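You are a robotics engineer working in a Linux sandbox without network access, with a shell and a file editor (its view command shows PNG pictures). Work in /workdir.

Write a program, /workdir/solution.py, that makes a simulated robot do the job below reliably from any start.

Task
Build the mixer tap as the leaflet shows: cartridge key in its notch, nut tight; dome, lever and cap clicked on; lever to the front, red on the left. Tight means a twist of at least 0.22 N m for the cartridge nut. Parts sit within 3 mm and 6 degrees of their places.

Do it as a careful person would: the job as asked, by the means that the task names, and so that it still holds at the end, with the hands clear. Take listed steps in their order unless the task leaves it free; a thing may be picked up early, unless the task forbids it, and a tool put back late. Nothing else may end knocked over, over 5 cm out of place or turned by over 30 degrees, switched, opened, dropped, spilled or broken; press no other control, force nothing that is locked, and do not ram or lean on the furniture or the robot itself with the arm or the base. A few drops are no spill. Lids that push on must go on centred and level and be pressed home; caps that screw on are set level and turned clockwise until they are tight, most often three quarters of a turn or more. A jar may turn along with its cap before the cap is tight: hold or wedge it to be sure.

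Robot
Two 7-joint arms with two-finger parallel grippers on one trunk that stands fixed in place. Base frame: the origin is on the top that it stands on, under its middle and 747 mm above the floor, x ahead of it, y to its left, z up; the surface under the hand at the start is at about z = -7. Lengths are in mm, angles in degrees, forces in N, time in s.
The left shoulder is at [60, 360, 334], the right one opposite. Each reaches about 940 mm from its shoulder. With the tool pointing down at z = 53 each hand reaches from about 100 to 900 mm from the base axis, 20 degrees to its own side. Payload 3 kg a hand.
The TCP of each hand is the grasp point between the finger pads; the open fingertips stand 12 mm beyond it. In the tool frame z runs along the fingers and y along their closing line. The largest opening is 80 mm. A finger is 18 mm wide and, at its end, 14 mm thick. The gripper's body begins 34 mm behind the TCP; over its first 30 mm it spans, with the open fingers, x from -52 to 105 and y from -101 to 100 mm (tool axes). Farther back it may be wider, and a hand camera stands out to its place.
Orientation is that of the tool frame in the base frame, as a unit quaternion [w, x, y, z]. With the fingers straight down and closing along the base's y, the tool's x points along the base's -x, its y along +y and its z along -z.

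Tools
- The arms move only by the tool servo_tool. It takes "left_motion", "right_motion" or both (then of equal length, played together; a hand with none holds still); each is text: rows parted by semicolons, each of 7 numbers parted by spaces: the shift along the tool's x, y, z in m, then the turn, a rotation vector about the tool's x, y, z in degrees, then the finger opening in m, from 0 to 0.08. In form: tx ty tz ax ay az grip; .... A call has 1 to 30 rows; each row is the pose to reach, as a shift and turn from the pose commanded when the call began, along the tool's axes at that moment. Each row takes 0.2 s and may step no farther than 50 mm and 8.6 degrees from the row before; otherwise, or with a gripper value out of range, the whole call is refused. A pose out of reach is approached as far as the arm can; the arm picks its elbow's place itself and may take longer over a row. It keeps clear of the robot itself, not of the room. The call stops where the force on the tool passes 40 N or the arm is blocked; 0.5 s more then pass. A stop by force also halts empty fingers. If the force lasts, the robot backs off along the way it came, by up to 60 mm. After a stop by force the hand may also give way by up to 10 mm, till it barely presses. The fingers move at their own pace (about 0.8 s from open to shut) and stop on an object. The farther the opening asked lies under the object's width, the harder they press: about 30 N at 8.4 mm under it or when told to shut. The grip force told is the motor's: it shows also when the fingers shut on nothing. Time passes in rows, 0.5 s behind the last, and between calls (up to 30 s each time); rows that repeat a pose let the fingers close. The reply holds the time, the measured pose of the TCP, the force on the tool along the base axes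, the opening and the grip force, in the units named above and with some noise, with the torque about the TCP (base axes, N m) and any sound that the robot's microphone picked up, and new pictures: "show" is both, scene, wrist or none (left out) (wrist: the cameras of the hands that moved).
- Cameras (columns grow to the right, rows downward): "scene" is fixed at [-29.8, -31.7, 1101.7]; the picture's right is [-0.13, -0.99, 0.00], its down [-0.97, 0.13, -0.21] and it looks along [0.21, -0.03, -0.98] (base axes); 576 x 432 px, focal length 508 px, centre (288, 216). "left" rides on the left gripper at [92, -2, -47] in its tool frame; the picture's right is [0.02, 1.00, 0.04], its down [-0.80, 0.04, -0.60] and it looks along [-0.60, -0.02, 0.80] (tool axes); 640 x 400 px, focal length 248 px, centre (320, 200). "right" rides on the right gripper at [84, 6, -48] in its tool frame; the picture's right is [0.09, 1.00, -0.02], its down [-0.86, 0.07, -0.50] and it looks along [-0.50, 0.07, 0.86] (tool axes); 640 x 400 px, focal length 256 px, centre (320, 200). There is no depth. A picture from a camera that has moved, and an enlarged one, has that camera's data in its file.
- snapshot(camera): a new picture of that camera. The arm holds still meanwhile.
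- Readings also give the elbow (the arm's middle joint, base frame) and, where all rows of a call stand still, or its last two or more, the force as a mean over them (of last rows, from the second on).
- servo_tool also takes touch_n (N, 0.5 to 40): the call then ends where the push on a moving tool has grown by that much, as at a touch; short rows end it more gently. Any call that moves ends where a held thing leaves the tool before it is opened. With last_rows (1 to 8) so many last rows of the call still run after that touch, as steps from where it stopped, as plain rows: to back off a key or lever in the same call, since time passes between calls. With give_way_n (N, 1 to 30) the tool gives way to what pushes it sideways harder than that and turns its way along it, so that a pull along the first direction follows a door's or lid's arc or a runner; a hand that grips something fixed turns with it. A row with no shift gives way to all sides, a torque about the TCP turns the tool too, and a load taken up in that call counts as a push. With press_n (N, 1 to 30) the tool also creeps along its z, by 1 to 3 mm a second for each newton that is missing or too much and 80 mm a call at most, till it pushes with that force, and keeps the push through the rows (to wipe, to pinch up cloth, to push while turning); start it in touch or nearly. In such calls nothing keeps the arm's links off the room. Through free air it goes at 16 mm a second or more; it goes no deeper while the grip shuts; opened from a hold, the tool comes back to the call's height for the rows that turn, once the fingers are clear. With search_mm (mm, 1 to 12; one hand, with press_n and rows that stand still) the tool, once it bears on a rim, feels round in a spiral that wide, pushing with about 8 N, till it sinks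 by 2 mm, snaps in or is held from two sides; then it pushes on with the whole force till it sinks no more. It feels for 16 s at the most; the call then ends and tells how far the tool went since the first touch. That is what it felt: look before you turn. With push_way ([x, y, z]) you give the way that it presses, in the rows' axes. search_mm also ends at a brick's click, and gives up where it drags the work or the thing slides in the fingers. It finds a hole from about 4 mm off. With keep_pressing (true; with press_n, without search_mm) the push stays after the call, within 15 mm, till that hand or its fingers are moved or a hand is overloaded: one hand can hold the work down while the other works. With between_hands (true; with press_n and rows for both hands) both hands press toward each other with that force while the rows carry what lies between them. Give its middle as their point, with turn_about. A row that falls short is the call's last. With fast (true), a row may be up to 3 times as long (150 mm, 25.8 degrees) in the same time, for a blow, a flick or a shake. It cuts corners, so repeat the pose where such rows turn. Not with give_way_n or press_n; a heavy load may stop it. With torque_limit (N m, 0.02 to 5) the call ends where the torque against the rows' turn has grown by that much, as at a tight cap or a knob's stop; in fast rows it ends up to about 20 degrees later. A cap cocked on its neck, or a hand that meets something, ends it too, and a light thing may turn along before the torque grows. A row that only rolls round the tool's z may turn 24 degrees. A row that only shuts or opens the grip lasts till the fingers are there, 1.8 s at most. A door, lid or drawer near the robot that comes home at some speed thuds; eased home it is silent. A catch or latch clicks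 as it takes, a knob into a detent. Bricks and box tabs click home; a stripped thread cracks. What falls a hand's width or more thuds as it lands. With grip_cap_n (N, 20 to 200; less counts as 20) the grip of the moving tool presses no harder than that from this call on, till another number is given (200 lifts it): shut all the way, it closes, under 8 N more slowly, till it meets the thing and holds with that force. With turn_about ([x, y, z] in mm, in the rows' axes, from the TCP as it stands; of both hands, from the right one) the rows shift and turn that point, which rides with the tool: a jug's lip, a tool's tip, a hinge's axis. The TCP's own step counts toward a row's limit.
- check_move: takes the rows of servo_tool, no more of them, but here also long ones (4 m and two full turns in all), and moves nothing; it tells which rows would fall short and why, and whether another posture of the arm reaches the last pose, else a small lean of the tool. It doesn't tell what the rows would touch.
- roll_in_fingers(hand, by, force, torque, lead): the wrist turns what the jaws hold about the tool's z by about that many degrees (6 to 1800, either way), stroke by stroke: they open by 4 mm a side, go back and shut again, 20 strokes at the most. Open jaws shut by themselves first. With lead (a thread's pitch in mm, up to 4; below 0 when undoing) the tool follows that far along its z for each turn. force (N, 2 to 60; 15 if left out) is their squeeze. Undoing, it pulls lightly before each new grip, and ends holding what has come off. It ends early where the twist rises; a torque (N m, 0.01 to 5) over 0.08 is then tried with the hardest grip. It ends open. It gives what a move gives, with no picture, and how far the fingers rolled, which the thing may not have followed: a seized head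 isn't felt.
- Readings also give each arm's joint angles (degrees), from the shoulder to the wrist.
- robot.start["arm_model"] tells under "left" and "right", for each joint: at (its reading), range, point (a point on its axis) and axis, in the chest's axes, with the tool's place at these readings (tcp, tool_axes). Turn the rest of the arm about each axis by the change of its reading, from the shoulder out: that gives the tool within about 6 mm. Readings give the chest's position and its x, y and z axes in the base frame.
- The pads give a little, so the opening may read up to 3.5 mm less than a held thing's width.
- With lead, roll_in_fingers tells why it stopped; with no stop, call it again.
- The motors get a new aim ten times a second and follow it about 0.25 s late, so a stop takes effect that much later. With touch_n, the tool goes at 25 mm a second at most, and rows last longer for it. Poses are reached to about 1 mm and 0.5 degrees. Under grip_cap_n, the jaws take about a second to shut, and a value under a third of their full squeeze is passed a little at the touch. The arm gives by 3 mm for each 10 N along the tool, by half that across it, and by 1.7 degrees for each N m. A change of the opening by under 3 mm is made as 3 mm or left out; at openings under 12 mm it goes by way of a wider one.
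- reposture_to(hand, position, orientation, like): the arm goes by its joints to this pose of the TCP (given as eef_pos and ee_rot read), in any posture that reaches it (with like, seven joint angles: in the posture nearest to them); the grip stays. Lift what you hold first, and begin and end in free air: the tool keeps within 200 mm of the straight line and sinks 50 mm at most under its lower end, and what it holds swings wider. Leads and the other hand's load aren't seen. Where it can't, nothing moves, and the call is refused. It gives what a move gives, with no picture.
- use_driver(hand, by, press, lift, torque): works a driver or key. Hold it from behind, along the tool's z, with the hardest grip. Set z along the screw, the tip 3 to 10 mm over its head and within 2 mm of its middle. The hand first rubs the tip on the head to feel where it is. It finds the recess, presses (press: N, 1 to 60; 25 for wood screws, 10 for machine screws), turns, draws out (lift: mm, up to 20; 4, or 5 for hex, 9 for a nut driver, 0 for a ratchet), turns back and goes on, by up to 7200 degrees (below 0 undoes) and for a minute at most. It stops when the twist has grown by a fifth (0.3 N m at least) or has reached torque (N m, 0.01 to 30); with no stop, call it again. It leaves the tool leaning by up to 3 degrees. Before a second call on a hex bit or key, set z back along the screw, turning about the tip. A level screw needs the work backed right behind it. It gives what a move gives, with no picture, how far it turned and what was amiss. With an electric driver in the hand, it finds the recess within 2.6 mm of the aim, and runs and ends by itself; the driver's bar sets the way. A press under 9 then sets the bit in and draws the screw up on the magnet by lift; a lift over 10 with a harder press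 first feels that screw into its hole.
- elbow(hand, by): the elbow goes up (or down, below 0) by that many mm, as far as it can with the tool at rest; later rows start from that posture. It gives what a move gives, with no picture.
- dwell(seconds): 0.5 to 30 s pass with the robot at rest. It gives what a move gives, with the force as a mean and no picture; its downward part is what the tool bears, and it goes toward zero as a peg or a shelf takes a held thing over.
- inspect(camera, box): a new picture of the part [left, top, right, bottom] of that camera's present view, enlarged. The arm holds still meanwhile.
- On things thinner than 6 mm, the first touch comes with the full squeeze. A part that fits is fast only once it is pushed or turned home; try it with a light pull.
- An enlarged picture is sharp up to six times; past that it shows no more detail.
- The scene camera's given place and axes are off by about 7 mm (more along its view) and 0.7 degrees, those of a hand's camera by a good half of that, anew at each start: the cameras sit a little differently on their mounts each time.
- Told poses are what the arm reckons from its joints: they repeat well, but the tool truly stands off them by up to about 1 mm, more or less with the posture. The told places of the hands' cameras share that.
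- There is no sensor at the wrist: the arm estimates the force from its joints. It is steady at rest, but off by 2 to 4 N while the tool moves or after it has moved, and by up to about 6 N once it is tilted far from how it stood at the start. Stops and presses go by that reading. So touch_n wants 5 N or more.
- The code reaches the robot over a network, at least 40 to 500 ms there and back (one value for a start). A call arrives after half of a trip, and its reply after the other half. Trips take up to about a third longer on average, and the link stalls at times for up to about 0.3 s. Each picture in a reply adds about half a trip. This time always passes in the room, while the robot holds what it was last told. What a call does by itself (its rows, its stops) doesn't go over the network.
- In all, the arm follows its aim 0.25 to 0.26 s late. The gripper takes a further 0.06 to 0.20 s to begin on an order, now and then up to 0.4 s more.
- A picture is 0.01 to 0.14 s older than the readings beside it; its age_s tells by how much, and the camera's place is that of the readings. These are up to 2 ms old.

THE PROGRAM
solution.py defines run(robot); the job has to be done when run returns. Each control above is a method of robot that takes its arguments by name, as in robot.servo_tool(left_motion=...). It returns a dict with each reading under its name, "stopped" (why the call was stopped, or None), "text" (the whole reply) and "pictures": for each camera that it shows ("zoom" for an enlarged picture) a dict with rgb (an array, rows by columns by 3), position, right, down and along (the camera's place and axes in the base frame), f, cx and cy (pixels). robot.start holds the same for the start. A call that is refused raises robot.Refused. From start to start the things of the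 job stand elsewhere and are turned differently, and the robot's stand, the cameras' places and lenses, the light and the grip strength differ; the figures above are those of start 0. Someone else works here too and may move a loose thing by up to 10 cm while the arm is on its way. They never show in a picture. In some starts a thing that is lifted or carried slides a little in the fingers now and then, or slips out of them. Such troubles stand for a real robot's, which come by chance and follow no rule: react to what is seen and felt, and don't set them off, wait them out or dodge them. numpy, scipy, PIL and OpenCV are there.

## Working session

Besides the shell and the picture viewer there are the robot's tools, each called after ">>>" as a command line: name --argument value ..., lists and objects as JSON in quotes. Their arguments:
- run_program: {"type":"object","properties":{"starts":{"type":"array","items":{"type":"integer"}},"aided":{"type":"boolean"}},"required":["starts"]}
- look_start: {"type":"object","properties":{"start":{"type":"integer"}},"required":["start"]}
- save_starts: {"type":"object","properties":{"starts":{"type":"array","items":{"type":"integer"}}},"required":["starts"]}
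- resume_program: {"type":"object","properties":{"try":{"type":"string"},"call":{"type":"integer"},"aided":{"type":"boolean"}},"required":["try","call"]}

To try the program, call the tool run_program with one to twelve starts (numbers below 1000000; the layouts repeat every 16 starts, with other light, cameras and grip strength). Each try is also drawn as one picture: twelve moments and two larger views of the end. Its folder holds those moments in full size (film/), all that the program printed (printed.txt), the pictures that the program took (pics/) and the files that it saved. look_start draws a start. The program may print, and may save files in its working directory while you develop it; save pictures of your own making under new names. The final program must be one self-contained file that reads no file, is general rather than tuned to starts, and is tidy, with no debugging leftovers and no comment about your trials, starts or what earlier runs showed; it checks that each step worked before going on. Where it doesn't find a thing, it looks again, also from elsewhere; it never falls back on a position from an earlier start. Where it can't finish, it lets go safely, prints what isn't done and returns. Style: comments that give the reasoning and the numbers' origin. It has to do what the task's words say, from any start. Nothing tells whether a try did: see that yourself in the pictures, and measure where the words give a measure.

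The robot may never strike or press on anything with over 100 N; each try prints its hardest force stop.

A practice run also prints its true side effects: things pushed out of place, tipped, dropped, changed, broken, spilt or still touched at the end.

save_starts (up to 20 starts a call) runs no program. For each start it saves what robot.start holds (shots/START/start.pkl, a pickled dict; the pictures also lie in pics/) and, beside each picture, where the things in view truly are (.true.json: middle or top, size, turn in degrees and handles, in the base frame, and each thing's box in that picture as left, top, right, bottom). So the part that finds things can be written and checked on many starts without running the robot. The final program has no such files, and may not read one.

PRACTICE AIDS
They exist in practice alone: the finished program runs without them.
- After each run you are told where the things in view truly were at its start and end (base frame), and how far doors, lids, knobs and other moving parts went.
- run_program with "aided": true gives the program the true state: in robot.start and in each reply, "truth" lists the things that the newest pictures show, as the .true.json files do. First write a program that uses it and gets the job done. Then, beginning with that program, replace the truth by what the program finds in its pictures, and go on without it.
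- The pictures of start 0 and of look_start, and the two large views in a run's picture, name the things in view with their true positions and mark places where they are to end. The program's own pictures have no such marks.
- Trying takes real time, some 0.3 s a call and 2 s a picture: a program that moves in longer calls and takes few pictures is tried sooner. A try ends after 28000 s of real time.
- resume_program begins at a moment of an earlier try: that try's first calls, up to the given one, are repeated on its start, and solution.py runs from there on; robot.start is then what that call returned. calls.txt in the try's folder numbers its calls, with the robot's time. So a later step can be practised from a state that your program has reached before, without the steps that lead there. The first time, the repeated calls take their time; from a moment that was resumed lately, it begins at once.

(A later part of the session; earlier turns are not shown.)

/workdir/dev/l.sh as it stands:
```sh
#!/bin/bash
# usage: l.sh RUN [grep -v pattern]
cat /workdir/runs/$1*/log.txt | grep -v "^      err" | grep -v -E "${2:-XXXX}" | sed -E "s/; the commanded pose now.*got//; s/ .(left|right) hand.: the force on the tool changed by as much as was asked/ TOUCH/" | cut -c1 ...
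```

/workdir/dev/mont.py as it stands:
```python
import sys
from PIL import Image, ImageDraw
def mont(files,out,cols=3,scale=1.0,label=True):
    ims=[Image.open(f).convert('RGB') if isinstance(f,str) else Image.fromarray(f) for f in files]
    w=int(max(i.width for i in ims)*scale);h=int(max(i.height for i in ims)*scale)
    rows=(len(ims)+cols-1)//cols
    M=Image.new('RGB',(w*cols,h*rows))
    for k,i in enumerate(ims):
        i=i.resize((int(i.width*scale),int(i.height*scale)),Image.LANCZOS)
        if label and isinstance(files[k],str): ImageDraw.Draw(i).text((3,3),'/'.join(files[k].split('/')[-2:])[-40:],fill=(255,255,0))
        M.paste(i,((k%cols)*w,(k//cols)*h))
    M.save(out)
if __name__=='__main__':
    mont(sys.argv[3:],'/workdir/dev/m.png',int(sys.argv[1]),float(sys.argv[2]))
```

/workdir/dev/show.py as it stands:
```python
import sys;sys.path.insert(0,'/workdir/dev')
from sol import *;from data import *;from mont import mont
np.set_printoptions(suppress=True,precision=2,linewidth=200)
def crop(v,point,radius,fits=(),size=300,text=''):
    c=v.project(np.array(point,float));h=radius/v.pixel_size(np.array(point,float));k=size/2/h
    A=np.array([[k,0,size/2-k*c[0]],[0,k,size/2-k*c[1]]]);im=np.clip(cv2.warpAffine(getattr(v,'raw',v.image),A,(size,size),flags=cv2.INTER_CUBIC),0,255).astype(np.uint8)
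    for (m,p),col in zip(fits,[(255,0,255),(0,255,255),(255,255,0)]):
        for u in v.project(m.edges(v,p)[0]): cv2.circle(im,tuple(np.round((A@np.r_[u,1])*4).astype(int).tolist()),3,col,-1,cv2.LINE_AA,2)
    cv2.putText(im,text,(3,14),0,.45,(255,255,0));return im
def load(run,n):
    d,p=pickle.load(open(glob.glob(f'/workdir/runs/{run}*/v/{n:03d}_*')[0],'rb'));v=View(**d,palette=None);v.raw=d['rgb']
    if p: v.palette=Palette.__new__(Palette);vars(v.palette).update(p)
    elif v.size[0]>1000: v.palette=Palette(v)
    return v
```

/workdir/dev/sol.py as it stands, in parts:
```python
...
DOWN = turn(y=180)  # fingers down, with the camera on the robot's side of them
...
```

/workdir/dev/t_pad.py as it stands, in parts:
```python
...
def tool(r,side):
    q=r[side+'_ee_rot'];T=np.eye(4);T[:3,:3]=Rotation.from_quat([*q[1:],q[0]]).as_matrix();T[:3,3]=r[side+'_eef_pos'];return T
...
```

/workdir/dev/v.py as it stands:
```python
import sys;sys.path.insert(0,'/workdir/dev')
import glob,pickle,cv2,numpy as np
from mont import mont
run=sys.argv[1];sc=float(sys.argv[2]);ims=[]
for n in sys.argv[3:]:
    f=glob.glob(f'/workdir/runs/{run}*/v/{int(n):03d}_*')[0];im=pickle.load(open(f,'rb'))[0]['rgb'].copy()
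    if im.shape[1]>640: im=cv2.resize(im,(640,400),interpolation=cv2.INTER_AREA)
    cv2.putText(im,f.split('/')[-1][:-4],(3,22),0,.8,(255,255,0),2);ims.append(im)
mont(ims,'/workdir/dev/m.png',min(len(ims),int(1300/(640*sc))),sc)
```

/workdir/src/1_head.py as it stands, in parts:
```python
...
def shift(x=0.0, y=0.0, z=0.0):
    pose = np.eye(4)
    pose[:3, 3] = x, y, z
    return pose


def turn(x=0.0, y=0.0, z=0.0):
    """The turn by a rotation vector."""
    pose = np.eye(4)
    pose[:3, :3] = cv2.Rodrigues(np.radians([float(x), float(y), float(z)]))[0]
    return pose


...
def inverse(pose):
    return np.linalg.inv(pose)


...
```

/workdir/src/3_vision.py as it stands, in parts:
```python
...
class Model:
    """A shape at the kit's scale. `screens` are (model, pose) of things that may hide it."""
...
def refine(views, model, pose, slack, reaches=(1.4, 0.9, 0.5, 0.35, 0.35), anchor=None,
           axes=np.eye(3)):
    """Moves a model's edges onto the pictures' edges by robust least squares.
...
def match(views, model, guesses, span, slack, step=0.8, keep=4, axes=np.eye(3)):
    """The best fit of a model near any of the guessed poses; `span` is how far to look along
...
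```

```bash
cd /workdir && cat dev/data.py; python3 - <<'E'
import json,glob
for s in range(8):
    f=glob.glob(f'/workdir/shots/{s}/**/*scene*.true.json',recursive=True)[0]
    t=json.load(open(f)); t=t if isinstance(t,list) else t.get('things',t)
    print(s,[(x['name'][:7],x.get('size')) for x in t if x['name'] in('glide ring','swivel spout','mixer lever')][:3])
E
grep -h "^TAP" runs/02[89]*/log.txt | cut -c1-12 | tr '\n' ' '; echo; grep -E "LOCATE|PLAN" runs/029_start6/log.txt | head -14
```

```text
import pickle,glob,json,numpy as np
def survey(s): return pickle.load(open(glob.glob(f'/workdir/runs/01[01]_start{s}/views.pkl')[0],'rb'))
SHORT={'glide ring':'ring','swivel spout':'spout','mixer cartridge':'cartridge','heat stop ring':'stop','cartridge nut':'nut','dome cover':'dome','mixer lever':'lever','red and blue index cap':'cap'}
def truth(s):
    out={}
    for k in (s%16,s%16+16):
        for c in ['scene','left','right']:
            for t in json.load(open(f'/workdir/shots/{k}/pics/000_{c}.true.json'))['things']:
                l=out.setdefault(SHORT.get(t['name'],t['name']),[])
                if not any(np.linalg.norm(np.subtract(t['centre'],u['centre']))<5 for u in l): l.append(t)
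    return out
_S={}
def views(s):
    import sol
    if not _S: _S.update(pickle.load(open('/workdir/dev/surveys.pkl','rb')))
    V=[sol.View(**p,palette=None) for p in _S[s].values()]
    for v in V: v.palette=sol.Palette(v)
    return V
0 [('glide r', [48.0, 48.0, 6.0]), ('swivel ', [48.0, 149.0, 57.0]), ('glide r', [48.0, 48.0, 6.0])]
1 [('glide r', [49.0, 49.0, 6.0]), ('swivel ', [49.0, 151.0, 57.0]), ('glide r', [49.0, 49.0, 6.0])]
2 [('glide r', [49.0, 49.0, 6.0]), ('swivel ', [49.0, 152.0, 58.0]), ('glide r', [49.0, 49.0, 6.0])]
3 [('glide r', [51.0, 51.0, 6.0]), ('swivel ', [51.0, 158.0, 60.0]), ('glide r', [51.0, 51.0, 6.0])]
4 [('glide r', [49.0, 49.0, 6.0]), ('swivel ', [49.0, 150.0, 57.0]), ('glide r', [49.0, 49.0, 6.0])]
5 [('glide r', [51.0, 51.0, 6.0]), ('swivel ', [51.0, 156.0, 59.0]), ('glide r', [51.0, 51.0, 6.0])]
6 [('glide r', [49.0, 49.0, 6.0]), ('swivel ', [49.0, 151.0, 57.0]), ('glide r', [49.0, 49.0, 6.0])]
7 [('glide r', [51.0, 51.0, 6.0]), ('swivel ', [51.0, 157.0, 60.0]), ('glide r', [51.0, 51.0, 6.0])]
TAP 0.953 [  TAP 0.953 [  TAP 0.941 [  TAP 0.941 [  TAP 0.954 [3 TAP 0.954 [3 TAP 0.993 [  TAP 0.993 [  TAP 0.945 [3 TAP 0.945 [3 TAP 0.985 [  TAP 0.985 [  TAP 0.952 [3 TAP 0.952 [3 TAP 0.988 [3 TAP 0.988 [3 
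LOCATE ring v15 [351.4 295.4 20.5|y-0.0 l0.0] -> [350.4 293.6 23.2|y0.0 l0.2] 0.98
PLAN right 0 [350.4 293.6 27.2|y45.0 l0.2] rel [0.0 0.0 3.9|y45.0 l0.0] -6
LOCATE spout v21 [190.3 128.7 33.6|y-4.2 l11.9] -> [191.6 128.4 33.6|y-1.8 l13.3] 0.82
PLAN right 30 [189.6 128.8 24.9|y42.2 l13.3] rel [0.0 0.0 -8.9|y45.0 l0.0] 174
LOCATE ring v25 [348.7 363.1 20.1|y0.0 l0.0] -> [347.8 360.9 23.3|y0.0 l0.0] 0.98
PLAN right 12 [347.8 360.9 27.2|y-135.0 l0.0] rel [0.0 0.0 3.9|y-135.0 l0.0] -21
LOCATE cartridge v31 [196.9 41.7 30.1|y-86.5 l0.0] -> [197.5 43.3 27.3|y-87.4 l0.1] 0.88
PLAN right 0 [197.5 43.2 40.7|y47.6 l0.1] rel [0.0 0.0 13.4|y135.0 l0.0] -6
LOCATE nut v35 [236.7 4.2 14.4|y-0.0 l0.0] -> [235.4 3.8 15.5|y-0.0 l0.2] 0.85
PLAN right 4 [235.4 3.7 14.2|y30.0 l0.2] rel [0.0 0.0 -1.3|y30.0 l0.0] -6
LOCATE nut v39 [332.5 14.8 107.8|y-5.9 l10.5] -> [332.3 14.7 107.8|y-5.5 l10.6] 0.86
PLAN right 0 [332.5 14.7 106.5|y24.8 l10.6] rel [0.0 0.0 -1.3|y30.0 l0.0] -6
LOCATE nut v43 [332.0 15.1 107.4|y-6.8 l13.2] -> [331.7 14.7 107.6|y-6.9 l13.0] 0.81
PLAN right 4 [332.0 14.8 106.3|y23.4 l13.0] rel [0.0 0.0 -1.3|y30.0 l0.0] -6
```

```bash
cd /workdir && cat > dev/t1.py <<'E'
from show import *
import pickle
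ims=[]
for run,sc,n in (('029_start6',.952,16),('029_start4',.945,16),('029_start4',.945,27),('029_start7',.988,16)):
    v=load(run,n);m=Model('ring',sc)
    g=v.tool@inverse(shift(z=3.9)@DOWN)
    p,sh=match([v],m,[g],(7,.8,8),(4,.5,4,1,8,2),axes=v.tool[:3,:3])
    print(run,n,glob.glob(f'/workdir/runs/{run}*/v/{n:03d}_*')[0][-20:],(inverse(v.tool)@p)[:3,3],sh,v.opening,(inverse(v.tool)@v.camera)[:3,3],v.focal,v.centre)
    pp,s2=refine([v],Pads,v.tool,(5,5,5,0,0,0));print('  pads',(inverse(v.tool)@pp)[:3,3],s2)
    ims.append(crop(v,g[:3,3],42,[(m,p),(Pads,v.tool)],600))
mont(ims,'/workdir/dev/m.png',2,1)
E
cd dev && python3 t1.py
```

```text
029_start6 16 right_check_hold.pkl [-0.29 -0.02  3.95] 0.8242695391103851 48.1 [103.01   0.18 -54.63] 572.6 [286.6 -33.4]
  pads [-0.02  0.    0.  ] 0.9848484848484849
029_start4 16 right_check_hold.pkl [ 0.03 -0.02  4.01] 0.8497778756521128 47.5 [ 87.24  -1.83 -54.42] 534.0 [258.4  16.3]
  pads [-0.2   0.01  0.1 ] 0.9679502354720523
029_start4 27 right_check_hold.pkl [ 0.56 -0.03  4.51] 0.8835017090421917 47.9 [ 87.24  -1.83 -54.42] 563.6 [257.3  10.6]
  pads [-0.39  0.01  0.21] 0.9717068186924062
029_start7 16 right_check_hold.pkl [-0.12 -0.    3.67] 0.7658514228630158 49.6 [ 92.73   3.14 -50.62] 502.6 [315.5  -0.5]
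  pads [-0.2  -0.    0.08] 0.9848484848484849
```

View /workdir/dev/m.png

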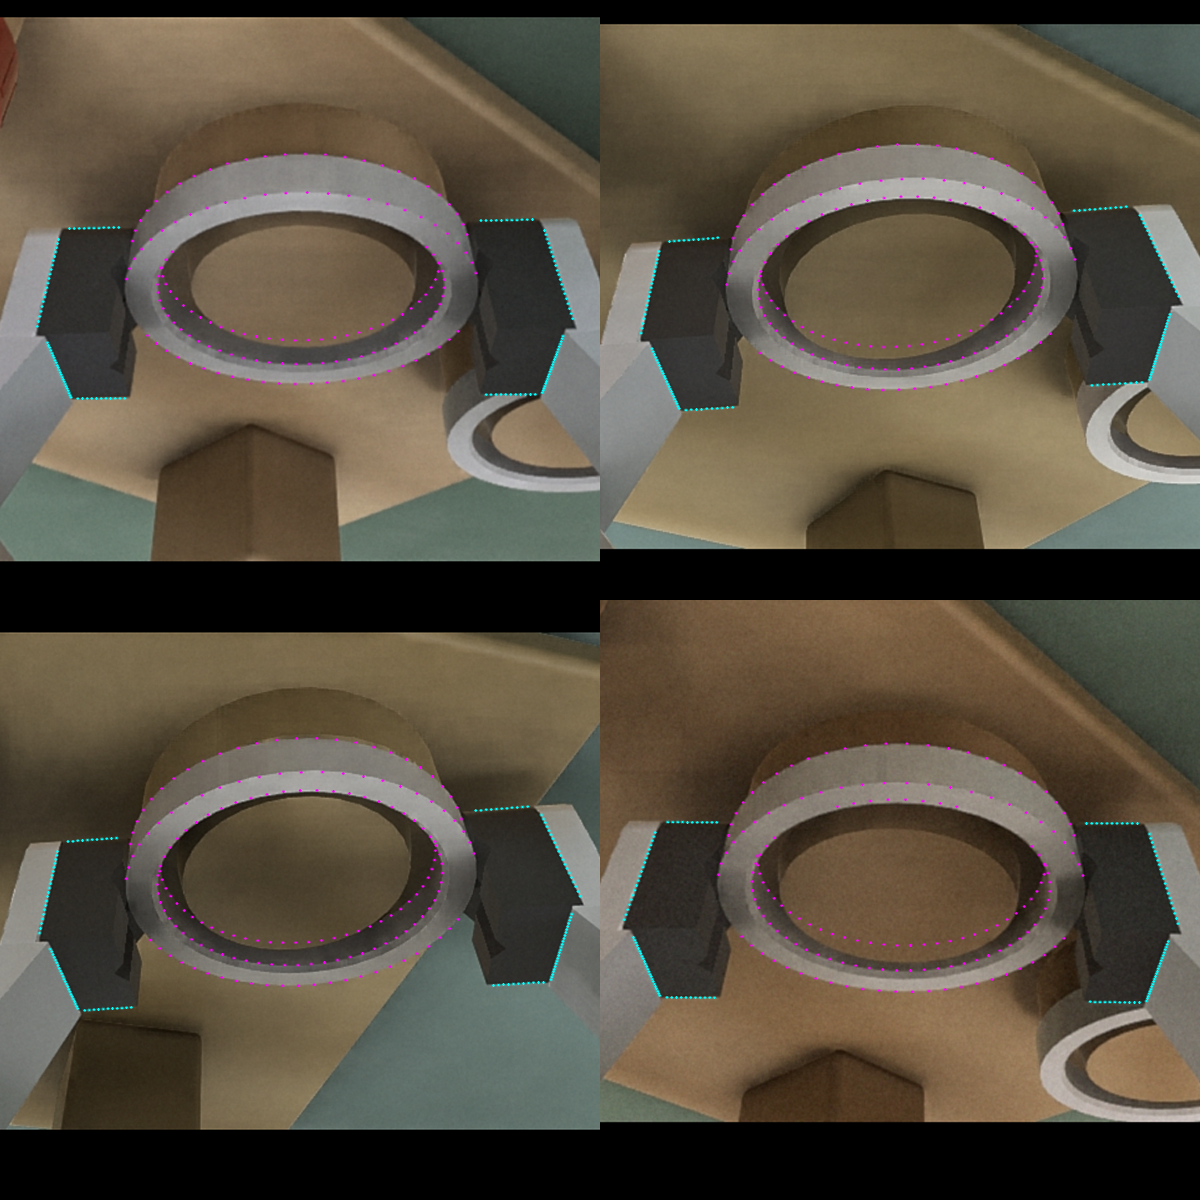

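```bash
cd /workdir && W=170 dev/l.sh 029_start2 "^ #|   view|FIND|JIGGLE" | awk '/^STATE 0/,0' | head -50; python3 dev/mont.py 4 0.55 runs/029_start2/film/0[2-9]*.png
```

```text
STATE 0 call 43
LOCATE ring v15 [169.2 128.2 13.9|y-0.0 l0.0] -> [168.7 127.6 15.1|y-0.0 l0.1] 0.97
PLAN right 0 [168.7 127.6 18.9|y60.0 l0.1] rel [0.0 0.0 3.9|y60.0 l0.0] -28
HOLD ring v16 [-2.9  0.3  2.2] [-0.  -0.4 -0. ] 0.85 w 49.0
HOLD ring v17 [-6.4 -0.2  1.7] [-0.9 20.6  0.9] 0.79 w 48.0
HOLD ring v18 [-1.1  0.1  0.7] [-0.1 -0.2  0.1] 0.76 w 48.0
LOWER ring True [ 0.5 -0.3  0.4] []
LOWER ring False [ 1.   0.1 22.9] []
GAUGE ring v19 [-1.9 -2.  51.1] l23.8 y-1.5 0.51 0.87
TROUBLE the lower glide ring does not sit on the tap as it should
LOCATE ring v20 [332.9 -51.9 84.4|y-29.3 l23.8] -> [332.5 -51.9 84.3|y-28.8 l24.0] 0.92
PLAN right 14 [331.3 -53.0 87.8|y5.2 l24.0] rel [0.0 0.0 3.9|y30.0 l0.0] -28
HOLD ring v21 [-2.3  0.   1.9] [-0.1  0.4 -0. ] 0.72 w 48.3
HOLD ring v22 [-0.  0.  0.] [-0.1  0.1 -0. ] 0.65 w 48.3
LOWER ring True [ 1.6 -0.1  1.3] []
LOWER ring True [1.2 0.2 1.1] []
GAUGE ring v24 [-0.  -1.6  7.9] l24.0 y3.1 0.45 0.38 0.54 0.57
STATE 1 call 107
LOCATE spout v25 [358.4 145.0 28.7|y-60.4 l13.9] -> [358.4 145.0 28.7|y-60.4 l13.9] 0.08
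TROUBLE the spout is not where it was seen
TROUBLE no hand gets at the spout
LOCATE spout v30 [385.1 153.4 28.5|y-77.2 l9.1] -> [383.5 153.4 30.4|y-77.2 l12.8] 0.73
PLAN left 0 [383.0 155.3 21.7|y-77.1 l12.8] rel [0.0 0.0 -9.0|y0.0 l0.0] 182
HOLD spout v31 [ 0.3  1.  -0. ] [-0.8 -0.7 -0. ] 0.84 w 49.3
HOLD spout v32 [-0.  0. -0.] [ 0. -0.  0.] 0.86 w 49.3
LOWER spout True [0.5 0.  0.2] []
LOWER spout False [ 1.7 -0.1  5.3] []
GAUGE spout v33 [-0.2 -0.3  8.9] l1.2 y-0.0 0.86
PRESS  False
GAUGE spout v34 [-0.3 -0.3  8.6] l1.3 y-0.0 0.91
PRESS  False
GAUGE spout v35 [-0.5 -0.2  8.8] l1.3 y-0.0 0.84
PRESS  False
GAUGE spout v36 [-0.4 -0.4  8.5] l1.2 y-0.0 0.84
PRESS  False
TROUBLE the spout does not go home
GAUGE spout v37 [-0.3 -0.3  8.6] l1.3 y-0.0 0.89
PRESS  False
GAUGE spout v38 [-0.1 -0.2  8.5] l1.2 y-0.0 0.83
PRESS  False
GAUGE spout v39 [-0.2 -0.3  8.5] l1.2 y-0.0 0.81
PRESS  False
GAUGE spout v40 [-0.2 -0.4  8.4] l1.2 y-0.0 0.82
PRESS  False
TROUBLE the spout does not go home
GAUGE spout v41 [-0.4 -0.3  8.4] l1.3 y-0.0 0.83
PRESS  False
GAUGE spout v42 [-0.3 -0.4  8.5] l1.3 y-0.0 0.85
PRESS  False
GAUGE spout v43 [-0.2 -0.4  8.5] l1.4 y-0.0 0.88
```

View /workdir/dev/m.png

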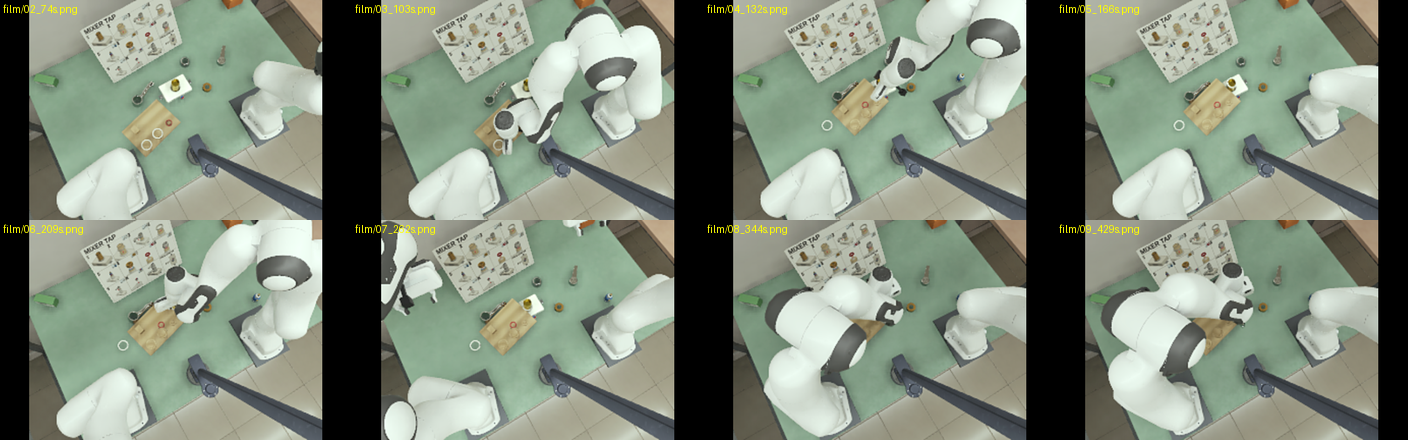

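```bash
cd /workdir
W=260 dev/l.sh 029_start3 "   view|FIND" | awk '/^STATE 1/,0' | head -14; echo; W=150 dev/l.sh 029_start4 "^ #|   view|JIGGLE" | grep -E "spout" | head; echo;  W=170 dev/l.sh 029_start5 "   view|FIND|check_move" | awk '/^STATE 6/,0' | head -28 | tail -18
```

```text
STATE 1 call 71
 #72 s r 14  [420.9,-450.4,267.8] w79.7 F[1,1,1] T[0.06,0.08,0.08] q[-26,-27,12,156,8,51,-14] 
 #73 s r 14  [338.9,-628.9,344.6] w79.7 F[0,0,-1] T[0.05,0.03,0.09] q[-44,-29,0,146,0,64,-4] 
 #74 s r 13  [200.3,-734.5,400.1] w79.7 F[2,1,0] T[-0.06,0.2,0.02] q[-59,-29,-9,137,-4,72,4] 
 #75 check_move l 14   every row is in reach
 #76 s l 20  [417.9,568.9,333.5] w80.0 F[0,0,0] T[-0.08,0.11,0.09] q[30,-43,-53,142,-37,68,-1] 
 #77 s l 20  [477.7,260.8,248.4] w80.0 F[-1,0,1] T[-0.01,0.02,-0.03] q[74,-33,-63,149,-37,47,-40] 
 #78 s l 19  [316.2,-3.0,167.9] w80.0 F[-1,-2,1] T[0.21,0.06,0.03] q[137,-26,-90,149,-34,32,-78] 
 #79 s l 19  [55.2,-97.1,97.7] w80.0 F[-2,-1,0] T[0.17,-0.04,-0.11] q[108,13,-17,143,34,29,-158] left hand out of reach, approached as far as the arm can: row 17 (row 17: the arm would meet the robot's body; short by 9.0 mm and 2.0 degrees)
TROUBLE the left hand was stopped: out of reach
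 #80 s r 3  [200.3,-734.4,400.1] w79.7 F[2,1,0] T[-0.19,0.2,0.06] q[-59,-29,-9,137,-5,72,4] 
 #81 s l 16  [55.1,-96.9,104.3] w80.0 F[-1,-1,-1] T[0.17,0.08,-0.12] q[108,12,-18,144,33,29,-157] left hand out of reach, approached as far as the arm can: row 1 (row 1: the arm would meet the robot's body; short by 4.0 mm and 0.0 degrees)
TROUBLE the left hand was stopped: out of reach
 #82 s r 3  [200.4,-734.4,400.1] w79.7 F[2,1,0] T[-0.18,0.2,0.07] q[-59,-29,-9,137,-5,72,4] 

  FIND spout [180.7 193.7 36.2|y-76.9 l2.8] 0.4
  FIND spout [343.3 328.4 55.4|y-80.3 l1.2] 0.12
LOCATE spout v31 [343.3 328.4 55.4|y-80.3 l1.2] -> [343.3 328.4 55.4|y-80.3 l1.2] 0.16
TROUBLE the spout is not where it was seen
  FIND spout [270.4 256.5 18.9|y-105.3 l1.5] 0.09
TROUBLE the spout is not in sight
  FIND spout [259.3 321.7 21.7|y45.0 l1.3] 0.1
TROUBLE the spout is not in sight
  FIND spout [330.4 118.2 61.9|y98.5 l4.1] 0.15
LOCATE spout v38 [330.4 118.2 61.9|y98.5 l4.1] -> [330.4 118.2 61.9|y98.5 l4.1] 0.16

PLAN left 25 [255.8 -375.6 11.8|y-115.9 l20.1] rel [0.0 0.0 -9.0|y-105.0 l20.0] 6
 #247 s l 3  [255.9,-374.8,72.1] w61.0 F[-2,0,1] T[0.07,-0.21,0.02] q[46,58,34,84,-25,32,-34] 
 #248 s l 7 {'touch_n': 8} [256.4,-375.7,40.4] w61.0 F[-2,1,2] T[-0.16,-0.22,0.14] q[47,62,33,82,-26,30,-34] 
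 #249 s l 10 {'touch_n': 8} [256.2,-375.6,11.7] w61.0 F[-2,1,2] T[0.07,-0.04,0.2] q[48,66,32,80,-26,29,-34] 
 #250 s l 3  [256.1,-375.6,11.9] w51.0 F[-2,1,3] T[0.06,-0.03,0.21] q[48,66,32,80,-26,29,-34] 
HOLD dome v46 [ 0.8 -0.   0.1] [ 0.1  0.4 -0.1] 0.84 w 51.0
 #252 s l 6  [256.3,-375.8,32.6] w51.0 F[-1,0,-1] T[-0.17,0.07,0.04] q[47,63,33,81,-26,30,-34] 
 #253 s l 20  [366.5,-103.6,157.9] w51.0 F[-3,0,1] T[0.15,-0.28,0.07] q[-3,24,55,136,-12,17,-41] 
HOLD dome v47 [-0.1  0.   0. ] [-0.1 -0.   0.2] 0.85 w 51.0
 #255 s l 3 {'touch_n': 8} [365.6,-103.6,148.0] w51.0 F[-1,-1,1] T[0.18,-0.12,0.1] q[-1,25,52,136,-13,16,-40] 
 #256 s l 19 {'touch_n': 10} [366.2,-103.7,110.8] w51.0 F[-2,0,2] T[0.01,-0.09,0.14] q[6,29,45,135,-17,12,-38] 
LOWER dome True [ 0.1 -0.1  0. ] []
 #257 s l 14 {'touch_n': 30} [365.8,-104.3,102.7] w51.0 F[-3,-2,0] T[-0.05,-0.13,0.06] q[8,30,43,135,-18,11,-38] stopped in row 11 TOUCH
JIGGLE dome 0.8 H 22.4 [-0.29 -0.66]
 #258 s l 25  [365.5,-104.1,99.8] w51.0 F[-2,-4,1] T[-0.05,0.04,-0.14] q[8,30,43,135,-18,11,-38] 
 #259 s l 9 {'touch_n': 30} [365.7,-104.3,99.5] w51.0 F[-4,-4,3] T[0.06,0.02,-0.02] q[9,30,42,135,-18,10,-37] stopped in row 8 TOUCH
JIGGLE dome 1.4 H 19.1 [-0.39 -0.66]
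 #260 s l 25  [366.0,-104.4,99.3] w51.0 F[-5,-1,9] T[0.05,-0.06,0.07] q[9,30,42,134,-18,10,-38] 
```

```bash
cd /workdir && W=170 dev/l.sh 029_start5 "^ #|   view|FIND|check_move" | awk '/^STATE 3/,0' | grep -v -E "PLAN|HOLD" | head -42; python3 dev/v.py 029_start5 0.5 32 38 39 43 44 48 49 50
```

```text
STATE 3 call 103
LOCATE cartridge v27 [525.8 -238.9 26.4|y169.1 l0.0] -> [525.2 -239.1 28.7|y169.0 l0.3] 0.91
LOWER cartridge True [ 0.1  0.5 -0.1] []
LOWER cartridge True [ 0.7  0.8 -0.8] []
GAUGE cartridge v30 [0.5 0.7 0.3] l0.1 y0.7 0.76
STATE 4 call 124
LOCATE nut v31 [216.8 -193.1 7.4|y0.0 l0.0] -> [215.4 -192.5 12.0|y0.0 l0.1] 0.85
TROUBLE the cartridge nut does not sit well in the fingers
LOCATE nut v35 [214.5 -192.6 8.6|y0.0 l0.0] -> [212.6 -193.4 12.0|y-0.0 l0.1] 0.86
LOWER nut True [-0.8  0.3 -0.9] []
LOWER nut True [-0.7  0.4 -0.6] []
GAUGE nut v38 [-0.1  0.2  4.3] l0.5 y0.0 0.8
SCREW  True
GAUGE nut v39 [0.1 0.3 0.2] l0.3 y-0.0 0.87
STATE 5 call 187
LOCATE stop v40 [236.7 119.4 16.3|y-0.0 l0.0] -> [235.4 118.4 19.1|y0.1 l0.4] 0.89
LOWER stop True [-0.3  0.  -0.3] []
LOWER stop True [-0.4  0.1 -0.2] []
GAUGE stop v43 [0.3 0.2 0.7] l0.5 y-0.0 0.8
STATE 6 call 212
LOCATE dome v44 [258.5 -375.5 18.6|y-10.9 l0.0] -> [256.0 -375.3 21.0|y-10.9 l0.2] 0.86
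LOCATE dome v45 [256.0 -375.3 21.0|y-10.9 l0.2] -> [255.8 -375.6 20.8|y-10.9 l0.1] 0.88
LOWER dome True [ 0.1 -0.1  0. ] []
JIGGLE dome 0.8 H 22.4 [-0.29 -0.66]
JIGGLE dome 1.4 H 19.1 [-0.39 -0.66]
JIGGLE dome 2.0 H 20.5 [ 0.01 -1.26]
LOWER dome False [-0.1 -1.1  4.1] []
GAUGE dome v48 [ 0.4 -2.8  6. ] l7.7 y0.0 0.56 0.8
PRESS  False
GAUGE dome v49 [ 0.2 -3.   5.9] l8.2 y-0.0 0.48 0.9
TROUBLE the dome does not sit on the tap as it should
LOCATE dome v50 [366.2 -106.0 111.7|y5.9 l8.2] -> [365.3 -104.8 112.4|y5.4 l4.9] 0.77
LOCATE dome v51 [365.3 -104.8 112.4|y5.4 l4.9] -> [366.2 -106.1 111.7|y5.7 l7.8] 0.76
JIGGLE dome 0.8 H 33.0 [-0.02 -2.09]
LOWER dome True [ 0.2 -2.   0.1] []
JIGGLE dome 0.8 H 19.1 [ 0.28 -2.99]
JIGGLE dome 1.4 H 20.7 [ 0.18 -2.99]
JIGGLE dome 2.0 H 20.9 [ 0.38 -2.99]
LOWER dome False [ 0.3 -3.3  4.4] []
GAUGE dome v54 [ 0.5 -3.4  6.3] l6.3 y-0.0 0.54 0.73
TROUBLE the dome does not sit on the tap as it should
LOCATE dome v55 [366.4 -106.4 112.1|y6.0 l6.3] -> [366.7 -107.1 111.7|y5.9 l9.6] 0.85
```

View /workdir/dev/m.png

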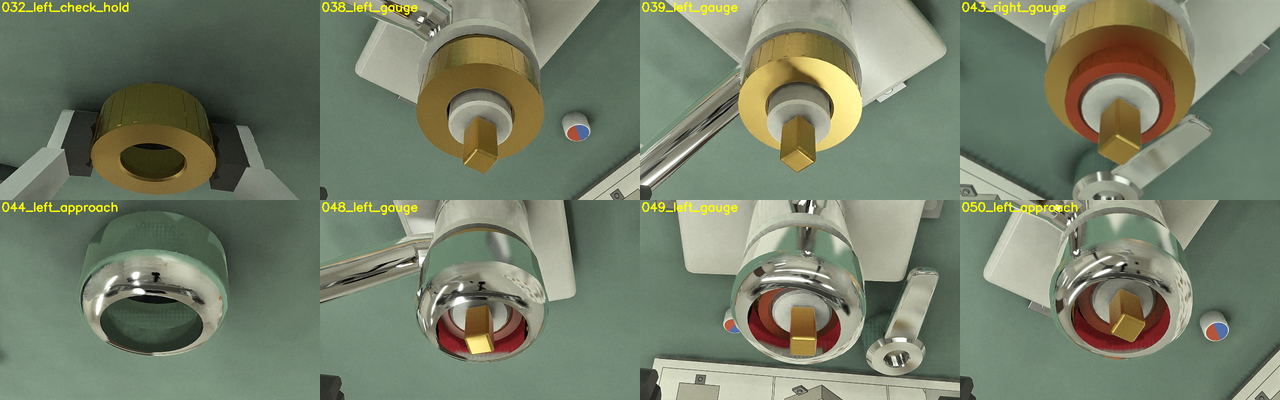

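```bash
cd /workdir && cat runs/029_start5/log.txt | awk '/^HOLD dome v52/,/^GAUGE dome v54/' | grep -v -E "   view|check_move" | sed -E "s/; the commanded pose now.*got//; s/ .(left|right) hand.: the force on the tool changed by as much as was asked/ TOUCH/" | cut -c1-150 | head -24; W=170 dev/l.sh 029_start5 "^ #|   view|FIND|check_move" | awk '/^GAUGE dome v54/,0' | grep -v -E "PLAN|JIGGLE" | cut -c1-110 | tail -32
```

```text
HOLD dome v52 [ 0.5 -0.1  0.3] [-0.   0.5 -0. ] 0.67 w 51.4
 #290 s l 6  [367.3,-111.2,121.8] w51.4 F[-2,1,-1] T[-0.07,-0.29,-0.14] q[29,28,30,117,-25,50,5] 
      err [ 0.41 -1.88  0.23] [ 0.93  0.02 -0.46]
 #291 s l 6  [366.5,-108.2,157.1] w51.2 F[-1,1,0] T[-0.18,-0.27,-0.02] q[24,20,34,124,-19,42,0] 
      err [-0.05 -3.27  0.18] [ 1.13 -0.1  -0.42]
HOLD dome v53 [-0.1  0.  -0.1] [-0.1 -0.4 -0. ] 0.77 w 51.2
 #293 s l 3 {'touch_n': 8} [366.1,-108.0,146.4] w51.2 F[-2,0,2] T[-0.17,-0.29,0.23] q[24,21,33,124,-20,41,1] 
      err [-0.4  -3.15 -0.37] [ 0.81 -0.33 -0.43]
 #294 s l 19 {'touch_n': 10} [366.7,-107.1,111.9] w51.2 F[-2,1,8] T[-0.11,-0.31,0.18] q[27,26,30,123,-24,38,4] 
      err [ 0.18 -2.39  2.43] [ 1.33 -0.41 -0.34]
 #295 s l 1  [366.5,-106.8,111.8] w51.2 F[0,0,5] T[-0.2,-0.29,0.11] q[26,26,30,123,-24,38,4] 
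      err [-0.02 -2.09 -0.1 ] [ 1.3  -0.25 -0.43]
JIGGLE dome 0.8 H 33.0 [-0.02 -2.09]
 #296 s l 25  [366.6,-106.8,108.5] w51.2 F[-3,1,0] T[-0.27,-0.25,0.11] q[27,26,30,123,-24,38,3] 
      err [ 0.08 -2.09 -0.7 ] [ 1.27 -0.09 -0.75]
 #297 s l 1 {'touch_n': 10} [366.7,-106.7,109.6] w51.2 F[-3,0,-1] T[-0.18,-0.28,0.1] q[26,26,30,123,-24,38,3] 
      err [ 0.18 -1.99  0.13] [ 1.27 -0.09 -0.75]
LOWER dome True [ 0.2 -2.   0.1] []
 #298 s l 14 {'touch_n': 30} [366.8,-107.7,98.1] w51.2 F[0,-1,3] T[-0.07,-0.26,0.29] q[27,28,29,123,-25,36,4] stopped in row 13 TOUCH
      err [ 0.28 -2.99  0.03] [ 1.05 -0.21 -0.91]
JIGGLE dome 0.8 H 19.1 [ 0.28 -2.99]
 #299 s l 25  [366.9,-107.7,97.8] w51.2 F[1,0,7] T[-0.08,-0.22,0.0] q[27,28,29,123,-25,36,4] 
      err [ 0.38 -2.99  2.43] [ 1.05 -0.21 -1.41]
 #300 s l 7 {'touch_n': 30} [366.8,-107.7,97.9] w51.2 F[-1,2,3] T[0.01,-0.24,0.06] q[28,28,29,123,-25,37,4] stopped in row 7 TOUCH
HOLD dome v65 [ 0.5 -0.2  0.3] [-0.3  0.3 -0. ] 0.62 w 51.0
HOLD dome v66 [ 0.  -0.  -0.1] [-0.2 -0.3 -0. ] 0.8 w 51.0
LOWER dome True [-0.1 -1.5 -0.4] []
LOWER dome False [ 0.6 -2.3  3.4] []
GAUGE dome v67 [ 1.  -3.6  6.3] l8.8 y0.0 0.55 0.8
TROUBLE the dome does not sit on the tap as it should
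LOCATE dome v68 [366.9 -106.7 112.1|y6.0 l8.8] -> [367.1 -106.8 111.7|y6.0 l9.5] 0.83
HOLD dome v69 [ 0.4 -0.   0. ] [0.1 0.2 0. ] 0.7 w 51.6
HOLD dome v70 [ 0.1  0.  -0.1] [-0.1 -0.4 -0. ] 0.82 w 51.6
LOWER dome True [ 0.7 -0.3 -0.3] []
LOWER dome True [-0.5 -1.8 -4.4] ['snap']
GAUGE dome v71 [-0.1  0.1  0.2] l0.5 y-0.0 0.9
SWING_SPOUT 0.0 None
STATE 7 call 430
LOCATE lever v72 [474.9 -0.5 19.6|y-170.7 l0.0] -> [472.3 -1.7 21.0|y-171.0 l0.8] 0.73
HOLD lever v73 [-4.5 -1.   5.6] [0.3 5.9 0.2] 0.29 w 44.8
TROUBLE the lever does not sit well in the fingers
LOCATE lever v76 [475.4 -5.1 19.0|y-173.9 l0.0] -> [471.8 -5.6 21.6|y-174.4 l0.1] 0.59
HOLD lever v77 [0.5 0.5 0.7] [-0.2  0.5 -0.1] 0.79 w 44.8
HOLD lever v78 [-0.1 -0.   0.1] [0. 0. 0.] 0.73 w 44.8
LOWER lever True [-0.8  0.2  0. ] []
LOWER lever True [-0.6  0.6 -1.7] ['snap']
GAUGE lever v80 False 0.12 0.16 0.07 0.15
TROUBLE the lever does not sit on the tap as it should
TROUBLE no hand gets at the lever
LOCATE lever v85 [351.7 -728.5 51.6|y-74.7 l0.0] -> [351.7 -728.5 51.6|y-74.7 l0.0] 0.11
TROUBLE the lever is not where it was seen
TROUBLE no hand gets at the lever
LOCATE lever v90 [307.5 -582.0 12.1|y107.9 l0.0] -> [307.5 -582.0 12.1|y107.9 l0.0] 0.22
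TROUBLE the lever is not where it was seen
LOCATE lever v93 [306.5 -554.0 54.5|y107.2 l0.0] -> [306.5 -554.0 54.5|y107.2 l0.0] 0.17
TROUBLE the lever is not where it was seen
```

```bash
cd /workdir && W=170 dev/l.sh 029_start5 "   view|check_move" | awk '/^LOCATE lever v76/,/^GAUGE lever v80/' | tail -14; W=170 dev/l.sh 029_start6 "   view|check_move" | awk '/^HOLD lever v62/,/^TROUBLE the right/' | grep -v FIND; python3 dev/v.py 029_start5 0.66 78 79 80
```

```text
 #472 s r 3 {'touch_n': 8} [365.3,-102.5,147.0] w44.8 F[-1,-1,3] T[0.02,-0.09,-0.08] q[17,-4,24,156,3,28,32] 
 #473 s r 6 {'touch_n': 10} [365.3,-102.6,137.5] w44.8 F[-2,-2,10] T[0.04,0.18,0.03] q[16,-3,24,156,2,26,33] 
 #474 s r 1  [365.2,-102.5,137.4] w44.8 F[0,-1,5] T[0.06,0.12,0.01] q[16,-3,24,157,2,26,33] 
JIGGLE lever 0.8 H 58.3 [-0.69  0.39]
 #475 s r 25  [365.1,-102.7,134.4] w44.8 F[-1,0,2] T[-0.14,0.0,-0.05] q[16,-2,24,157,1,25,34] 
 #476 s r 1 {'touch_n': 10} [365.1,-102.7,135.2] w44.8 F[-1,1,3] T[-0.18,0.0,-0.06] q[16,-2,24,157,2,25,33] 
LOWER lever True [-0.8  0.2  0. ] []
 #477 s r 12 {'touch_n': 30} [365.3,-102.3,123.4] w44.8 F[0,1,5] T[-0.14,0.17,0.0] q[16,0,24,157,-1,23,35] heard: snap | stopped in row 12 TOUCH
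LOWER lever True [-0.6  0.6 -1.7] ['snap']
 #478 s r 3  [365.1,-99.3,123.2] w51.6 F[1,14,0] T[-0.14,0.27,-0.14] q[16,0,24,156,-2,23,36] 
 #479 s r 4  [364.8,-103.6,163.8] w53.8 F[-1,0,0] T[0.0,-0.07,-0.11] q[17,-8,24,156,6,30,30] heard: pop
 #480 s r 5  [365.3,-102.6,163.9] w79.8 F[-1,1,0] T[-0.11,-0.03,-0.05] q[18,-8,24,156,6,31,30] 
 #482 s r 14  [365.2,-103.8,164.3] w79.8 F[-1,0,3] T[0.02,-0.05,-0.06] q[25,-8,15,156,4,31,-49] 
GAUGE lever v80 False 0.12 0.16 0.07 0.15
HOLD lever v62 [ 0.3  0.1 -0.1] [-0.1  0.2  0.4] 0.82 w 43.2
 #374 s l 3 {'touch_n': 8} [336.8,16.5,147.0] w43.2 F[-2,-1,-1] T[0.14,-0.01,0.39] q[26,2,25,148,-2,30,-132] stops so far: 1, the hardest at 57 N
 #375 s l 7 {'touch_n': 10} [336.2,16.2,135.5] w43.2 F[-2,0,5] T[0.21,0.27,0.3] q[26,4,25,149,-3,28,-131] stops so far: 1, the hardest at 57 N
 #376 s l 1  [336.2,16.7,135.5] w43.2 F[-2,-1,1] T[0.08,0.21,0.27] q[26,4,25,149,-3,28,-131] stops so far: 1, the hardest at 57 N
JIGGLE lever 0.8 H 58.0 [0.16 0.32]
 #377 s l 25  [336.2,16.4,135.3] w43.2 F[-5,-1,5] T[0.03,0.15,0.09] q[25,4,25,148,-3,29,-131] stops so far: 1, the hardest at 57 N
 #378 s l 1 {'touch_n': 10} [336.2,16.4,135.3] w43.2 F[-4,-2,2] T[0.02,0.12,0.1] q[25,4,25,148,-3,29,-131] stops so far: 1, the hardest at 57 N
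 #379 s l 1  [336.4,17.1,135.8] w43.2 F[-4,0,1] T[0.0,0.05,0.01] q[25,4,25,148,-3,29,-131] stops so far: 1, the hardest at 57 N
JIGGLE lever 1.4 H 58.3 [0.36 0.72]
 #380 s l 25  [335.9,17.0,134.7] w43.2 F[-7,-1,5] T[0.17,0.17,0.21] q[25,4,25,148,-3,29,-132] stops so far: 1, the hardest at 57 N
 #381 s l 1 {'touch_n': 10} [335.9,17.0,134.7] w43.2 F[-7,-1,4] T[0.17,0.17,0.22] q[25,4,26,148,-3,29,-132] stops so far: 1, the hardest at 57 N
LOWER lever True [-0.1  0.6  1.2] []
 #382 s l 12 {'touch_n': 30} [335.7,16.9,134.5] w43.2 F[-4,0,4] T[0.27,-0.03,0.19] q[25,4,26,148,-3,29,-132] stops so far: 1, the hardest at 57 N | stopped in row 7 TOUCH
JIGGLE lever 0.8 H 57.0 [-0.34  0.52]
 #383 s l 25  [335.2,16.3,134.0] w43.2 F[-9,1,12] T[0.34,0.27,0.02] q[25,4,26,148,-3,29,-132] stops so far: 1, the hardest at 57 N
 #384 s l 11 {'touch_n': 30} [333.9,16.6,122.6] w43.2 F[-3,-1,3] T[0.34,-0.03,0.14] q[25,6,25,148,-6,27,-130] heard: snap | stops so far: 2, the hardest at 159 N | stoppe
LOWER lever True [-2.1  0.2 -1.3] ['snap']
 #385 s l 3  [333.8,13.1,122.8] w50.2 F[-2,-12,-1] T[0.27,0.24,0.21] q[26,6,25,148,-6,27,-129] stops so far: 2, the hardest at 159 N
 #386 s l 4  [334.8,16.3,164.1] w52.2 F[2,-1,-1] T[0.22,0.41,-0.01] q[25,-1,27,148,1,34,-135] heard: pop | stops so far: 2, the hardest at 159 N
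 #387 s l 5  [336.2,17.1,163.2] w80.0 F[1,-2,-2] T[0.23,0.28,-0.01] q[25,-1,26,149,1,32,-135] stops so far: 2, the hardest at 159 N
 #389 s l 15  [336.7,16.7,163.0] w80.0 F[1,-1,0] T[0.23,0.2,0.27] q[23,-1,28,148,1,32,-55] stops so far: 2, the hardest at 159 N
GAUGE lever v64 False 0.07 0.17 0.05 0.11
TROUBLE the lever does not sit on the tap as it should
 #391 s l 3  [336.6,16.6,163.3] w80.0 F[1,-1,0] T[0.24,0.18,0.27] q[23,-1,28,148,1,32,-55] stops so far: 2, the hardest at 159 N
 #392 s l 15  [429.3,155.5,295.8] w80.0 F[0,-1,-1] T[0.33,-0.25,0.1] q[9,-20,19,145,8,55,-26] stops so far: 2, the hardest at 159 N
 #393 s l 14  [461.3,299.5,399.8] w80.0 F[0,-1,-2] T[0.34,0.04,0.14] q[-5,-28,12,136,6,72,3] stops so far: 2, the hardest at 159 N
 #394 s l 12  [379.0,325.2,383.5] w80.0 F[0,0,-1] T[0.16,0.08,0.23] q[-6,-19,9,129,4,105,2] stops so far: 2, the hardest at 159 N
 #395 s r 12  [371.3,-539.9,389.1] w79.8 F[0,-1,1] T[0.13,-0.17,0.26] q[-5,-25,-22,132,-6,91,11] stops so far: 2, the hardest at 159 N
 #396 s r 11  [382.4,-329.6,377.4] w79.8 F[0,-3,2] T[0.11,0.05,0.14] q[11,-18,-7,129,1,103,5] stops so far: 2, the hardest at 159 N
 #407 s l 12  [361.9,560.8,393.7] w80.0 F[0,-1,-1] T[0.3,0.0,0.12] q[-26,-24,-7,132,-1,89,5] stops so far: 2, the hardest at 159 N
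 #408 s l 11  [200.4,734.7,400.5] w80.0 F[1,0,-1] T[0.14,0.21,0.09] q[-44,-31,-22,137,-12,73,11] stops so far: 2, the hardest at 159 N
 #410 s r 14  [475.1,-364.9,259.2] w79.8 F[0,1,1] T[-0.31,0.12,-0.09] q[4,-16,-5,148,1,50,43] stops so far: 2, the hardest at 159 N
 #411 s r 13  [577.3,-429.7,78.1] w79.8 F[0,0,1] T[-0.13,0.03,0.13] q[-2,22,-6,133,6,26,44] stops so far: 3, the hardest at 159 N | stopped in row 13 (right hand): the fo
TROUBLE the right hand was stopped: stopped in row 13 (right hand): the force on the tool passed its limit at 75 N (the readings are from after the stop); the commanded p
```

View /workdir/dev/m.png

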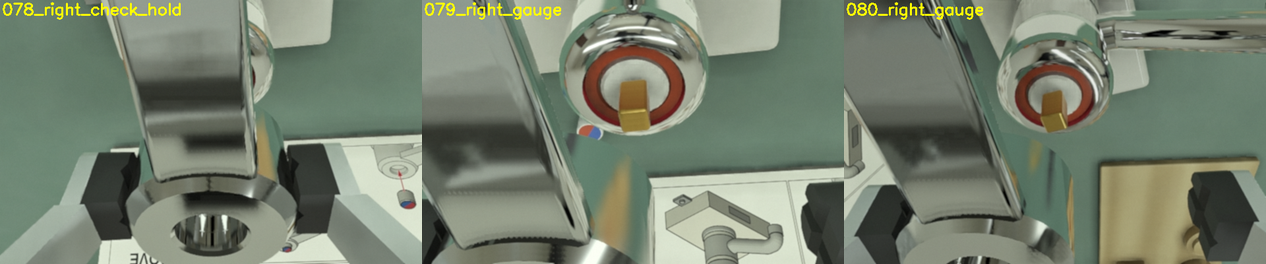

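```bash
cd /workdir && cat > dev/t1.py <<'E'
from show import *
ims=[]
for run,sc,n in (('029_start5',.985,78),('029_start5',.985,79),('029_start6',.952,62),('029_start6',.952,63)):
    v=load(run,n);m=Model('lever',sc,round_only=True)
    gs=[v.tool@shift(y=y)@turn(x,t)@inverse(shift(z=-9)@DOWN) for y in (-18,0,18) for t in (-10,0,10) for x in (-6,0,6)]
    p,sh=match([v],m,gs,(7,5,8),(4,4,4,5,8,0),step=1.2,keep=8,axes=v.tool[:3,:3])
    print(run,n,(inverse(v.tool)@p)[:3,3],(inverse(v.tool)@p)[:3,2],sh,v.opening, v.opening/2-22.7*sc)
    ims.append(crop(v,p[:3,3],40,[(m,p),(Pads,v.tool)],320))
mont(ims,'/workdir/dev/m.png',4,1)
E
cd dev && python3 t1.py; cd ..; grep -h "PLAN" runs/029_start5/log.txt | tail -1;grep -h "PLAN" runs/029_start6/log.txt | tail -1; for s in 6 7; do grep -B4 "passed its limit" runs/029_start$s/log.txt | grep -v "      err" | sed -E 's/T\[.*q\[[^]]*\]//; s/the force on the tool//; s/.the readings are.*//' | cut -c1-190; done
```

```text
029_start5 78 [-0.75  0.03 -9.03] [-0. -0. -1.] 0.7477821229999622 44.8 0.04049999999999798
029_start5 79 [-0.94 20.22 -1.9 ] [ 0.21  0.09 -0.97] 0.24550972573644186 79.8 17.540499999999998
029_start6 62 [  2.68  -0.08 -10.86] [-0.01 -0.   -1.  ] 0.7964998925881397 43.2 -0.010399999999997078
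029_start6 63 [-1.05 16.74 -9.4 ] [ 0.21 -0.13 -0.97] 0.2969112780388333 80.0 18.3896
PLAN right 0 [471.9 -5.6 11.9|y5.6 l0.1] rel [0.0 0.0 -9.7|y-180.0 l0.0] 186
PLAN left 0 [276.0 -207.9 12.9|y-71.9 l0.5] rel [0.0 0.0 -8.9|y0.0 l0.0] 174
JIGGLE dome 0.8 H 22.4 [-0.81  0.86]
 #314 s r 25  [337.3,15.4,102.7] w49.3 F[-7,1,8]  
 #315 s r 9 {'touch_n': 30} [337.7,15.0,100.3] w49.0 F[-1,0,2]  stops so far: 1, the hardest at 57 N | stopped in row 7 (right hand):  passed its limit at 57 N 
--
JIGGLE lever 0.8 H 57.0 [-0.34  0.52]
 #383 s l 25  [335.2,16.3,134.0] w43.2 F[-9,1,12]  stops so far: 1, the hardest at 57 N
 #384 s l 11 {'touch_n': 30} [333.9,16.6,122.6] w43.2 F[-3,-1,3]  heard: snap | stops so far: 2, the hardest at 159 N | stopped in row 7 (left hand):  passed its limit at 159 N 
--
 #409 check_move r 11   every row is in reach
 #410 s r 14  [475.1,-364.9,259.2] w79.8 F[0,1,1]  stops so far: 2, the hardest at 159 N
 #411 s r 13  [577.3,-429.7,78.1] w79.8 F[0,0,1]  stops so far: 3, the hardest at 159 N | stopped in row 13 (right hand):  passed its limit at 75 N 
TROUBLE the right hand was stopped: stopped in row 13 (right hand):  passed its limit at 75 N 
JIGGLE dome 0.8 H 19.1 [-1.47  0.23]
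 #231 s r 25  [338.3,26.1,97.9] w51.0 F[-8,-4,11]  
 #232 s r 7 {'touch_n': 30} [338.4,26.1,97.9] w51.0 F[0,0,1]  stops so far: 1, the hardest at 46 N | stopped in row 7 (right hand):  passed its limit at 46 N 
JIGGLE dome 1.4 H 19.0 [-1.57  0.23]
 #233 s r 25  [338.4,26.1,97.9] w51.0 F[-3,-1,7]  stops so far: 1, the hardest at 46 N
 #234 s r 7 {'touch_n': 30} [338.4,26.1,97.9] w51.0 F[0,1,0]  stops so far: 2, the hardest at 46 N | stopped in row 7 (right hand):  passed its limit at 44 N 
JIGGLE dome 2.0 H 19.0 [-1.57  0.23]
 #235 s r 25  [338.4,26.1,97.9] w51.0 F[1,-3,7]  stops so far: 2, the hardest at 46 N
 #236 s r 7 {'touch_n': 30} [338.4,26.1,97.9] w51.0 F[2,0,0]  stops so far: 3, the hardest at 46 N | stopped in row 7 (right hand):  passed its limit at 43 N 
```

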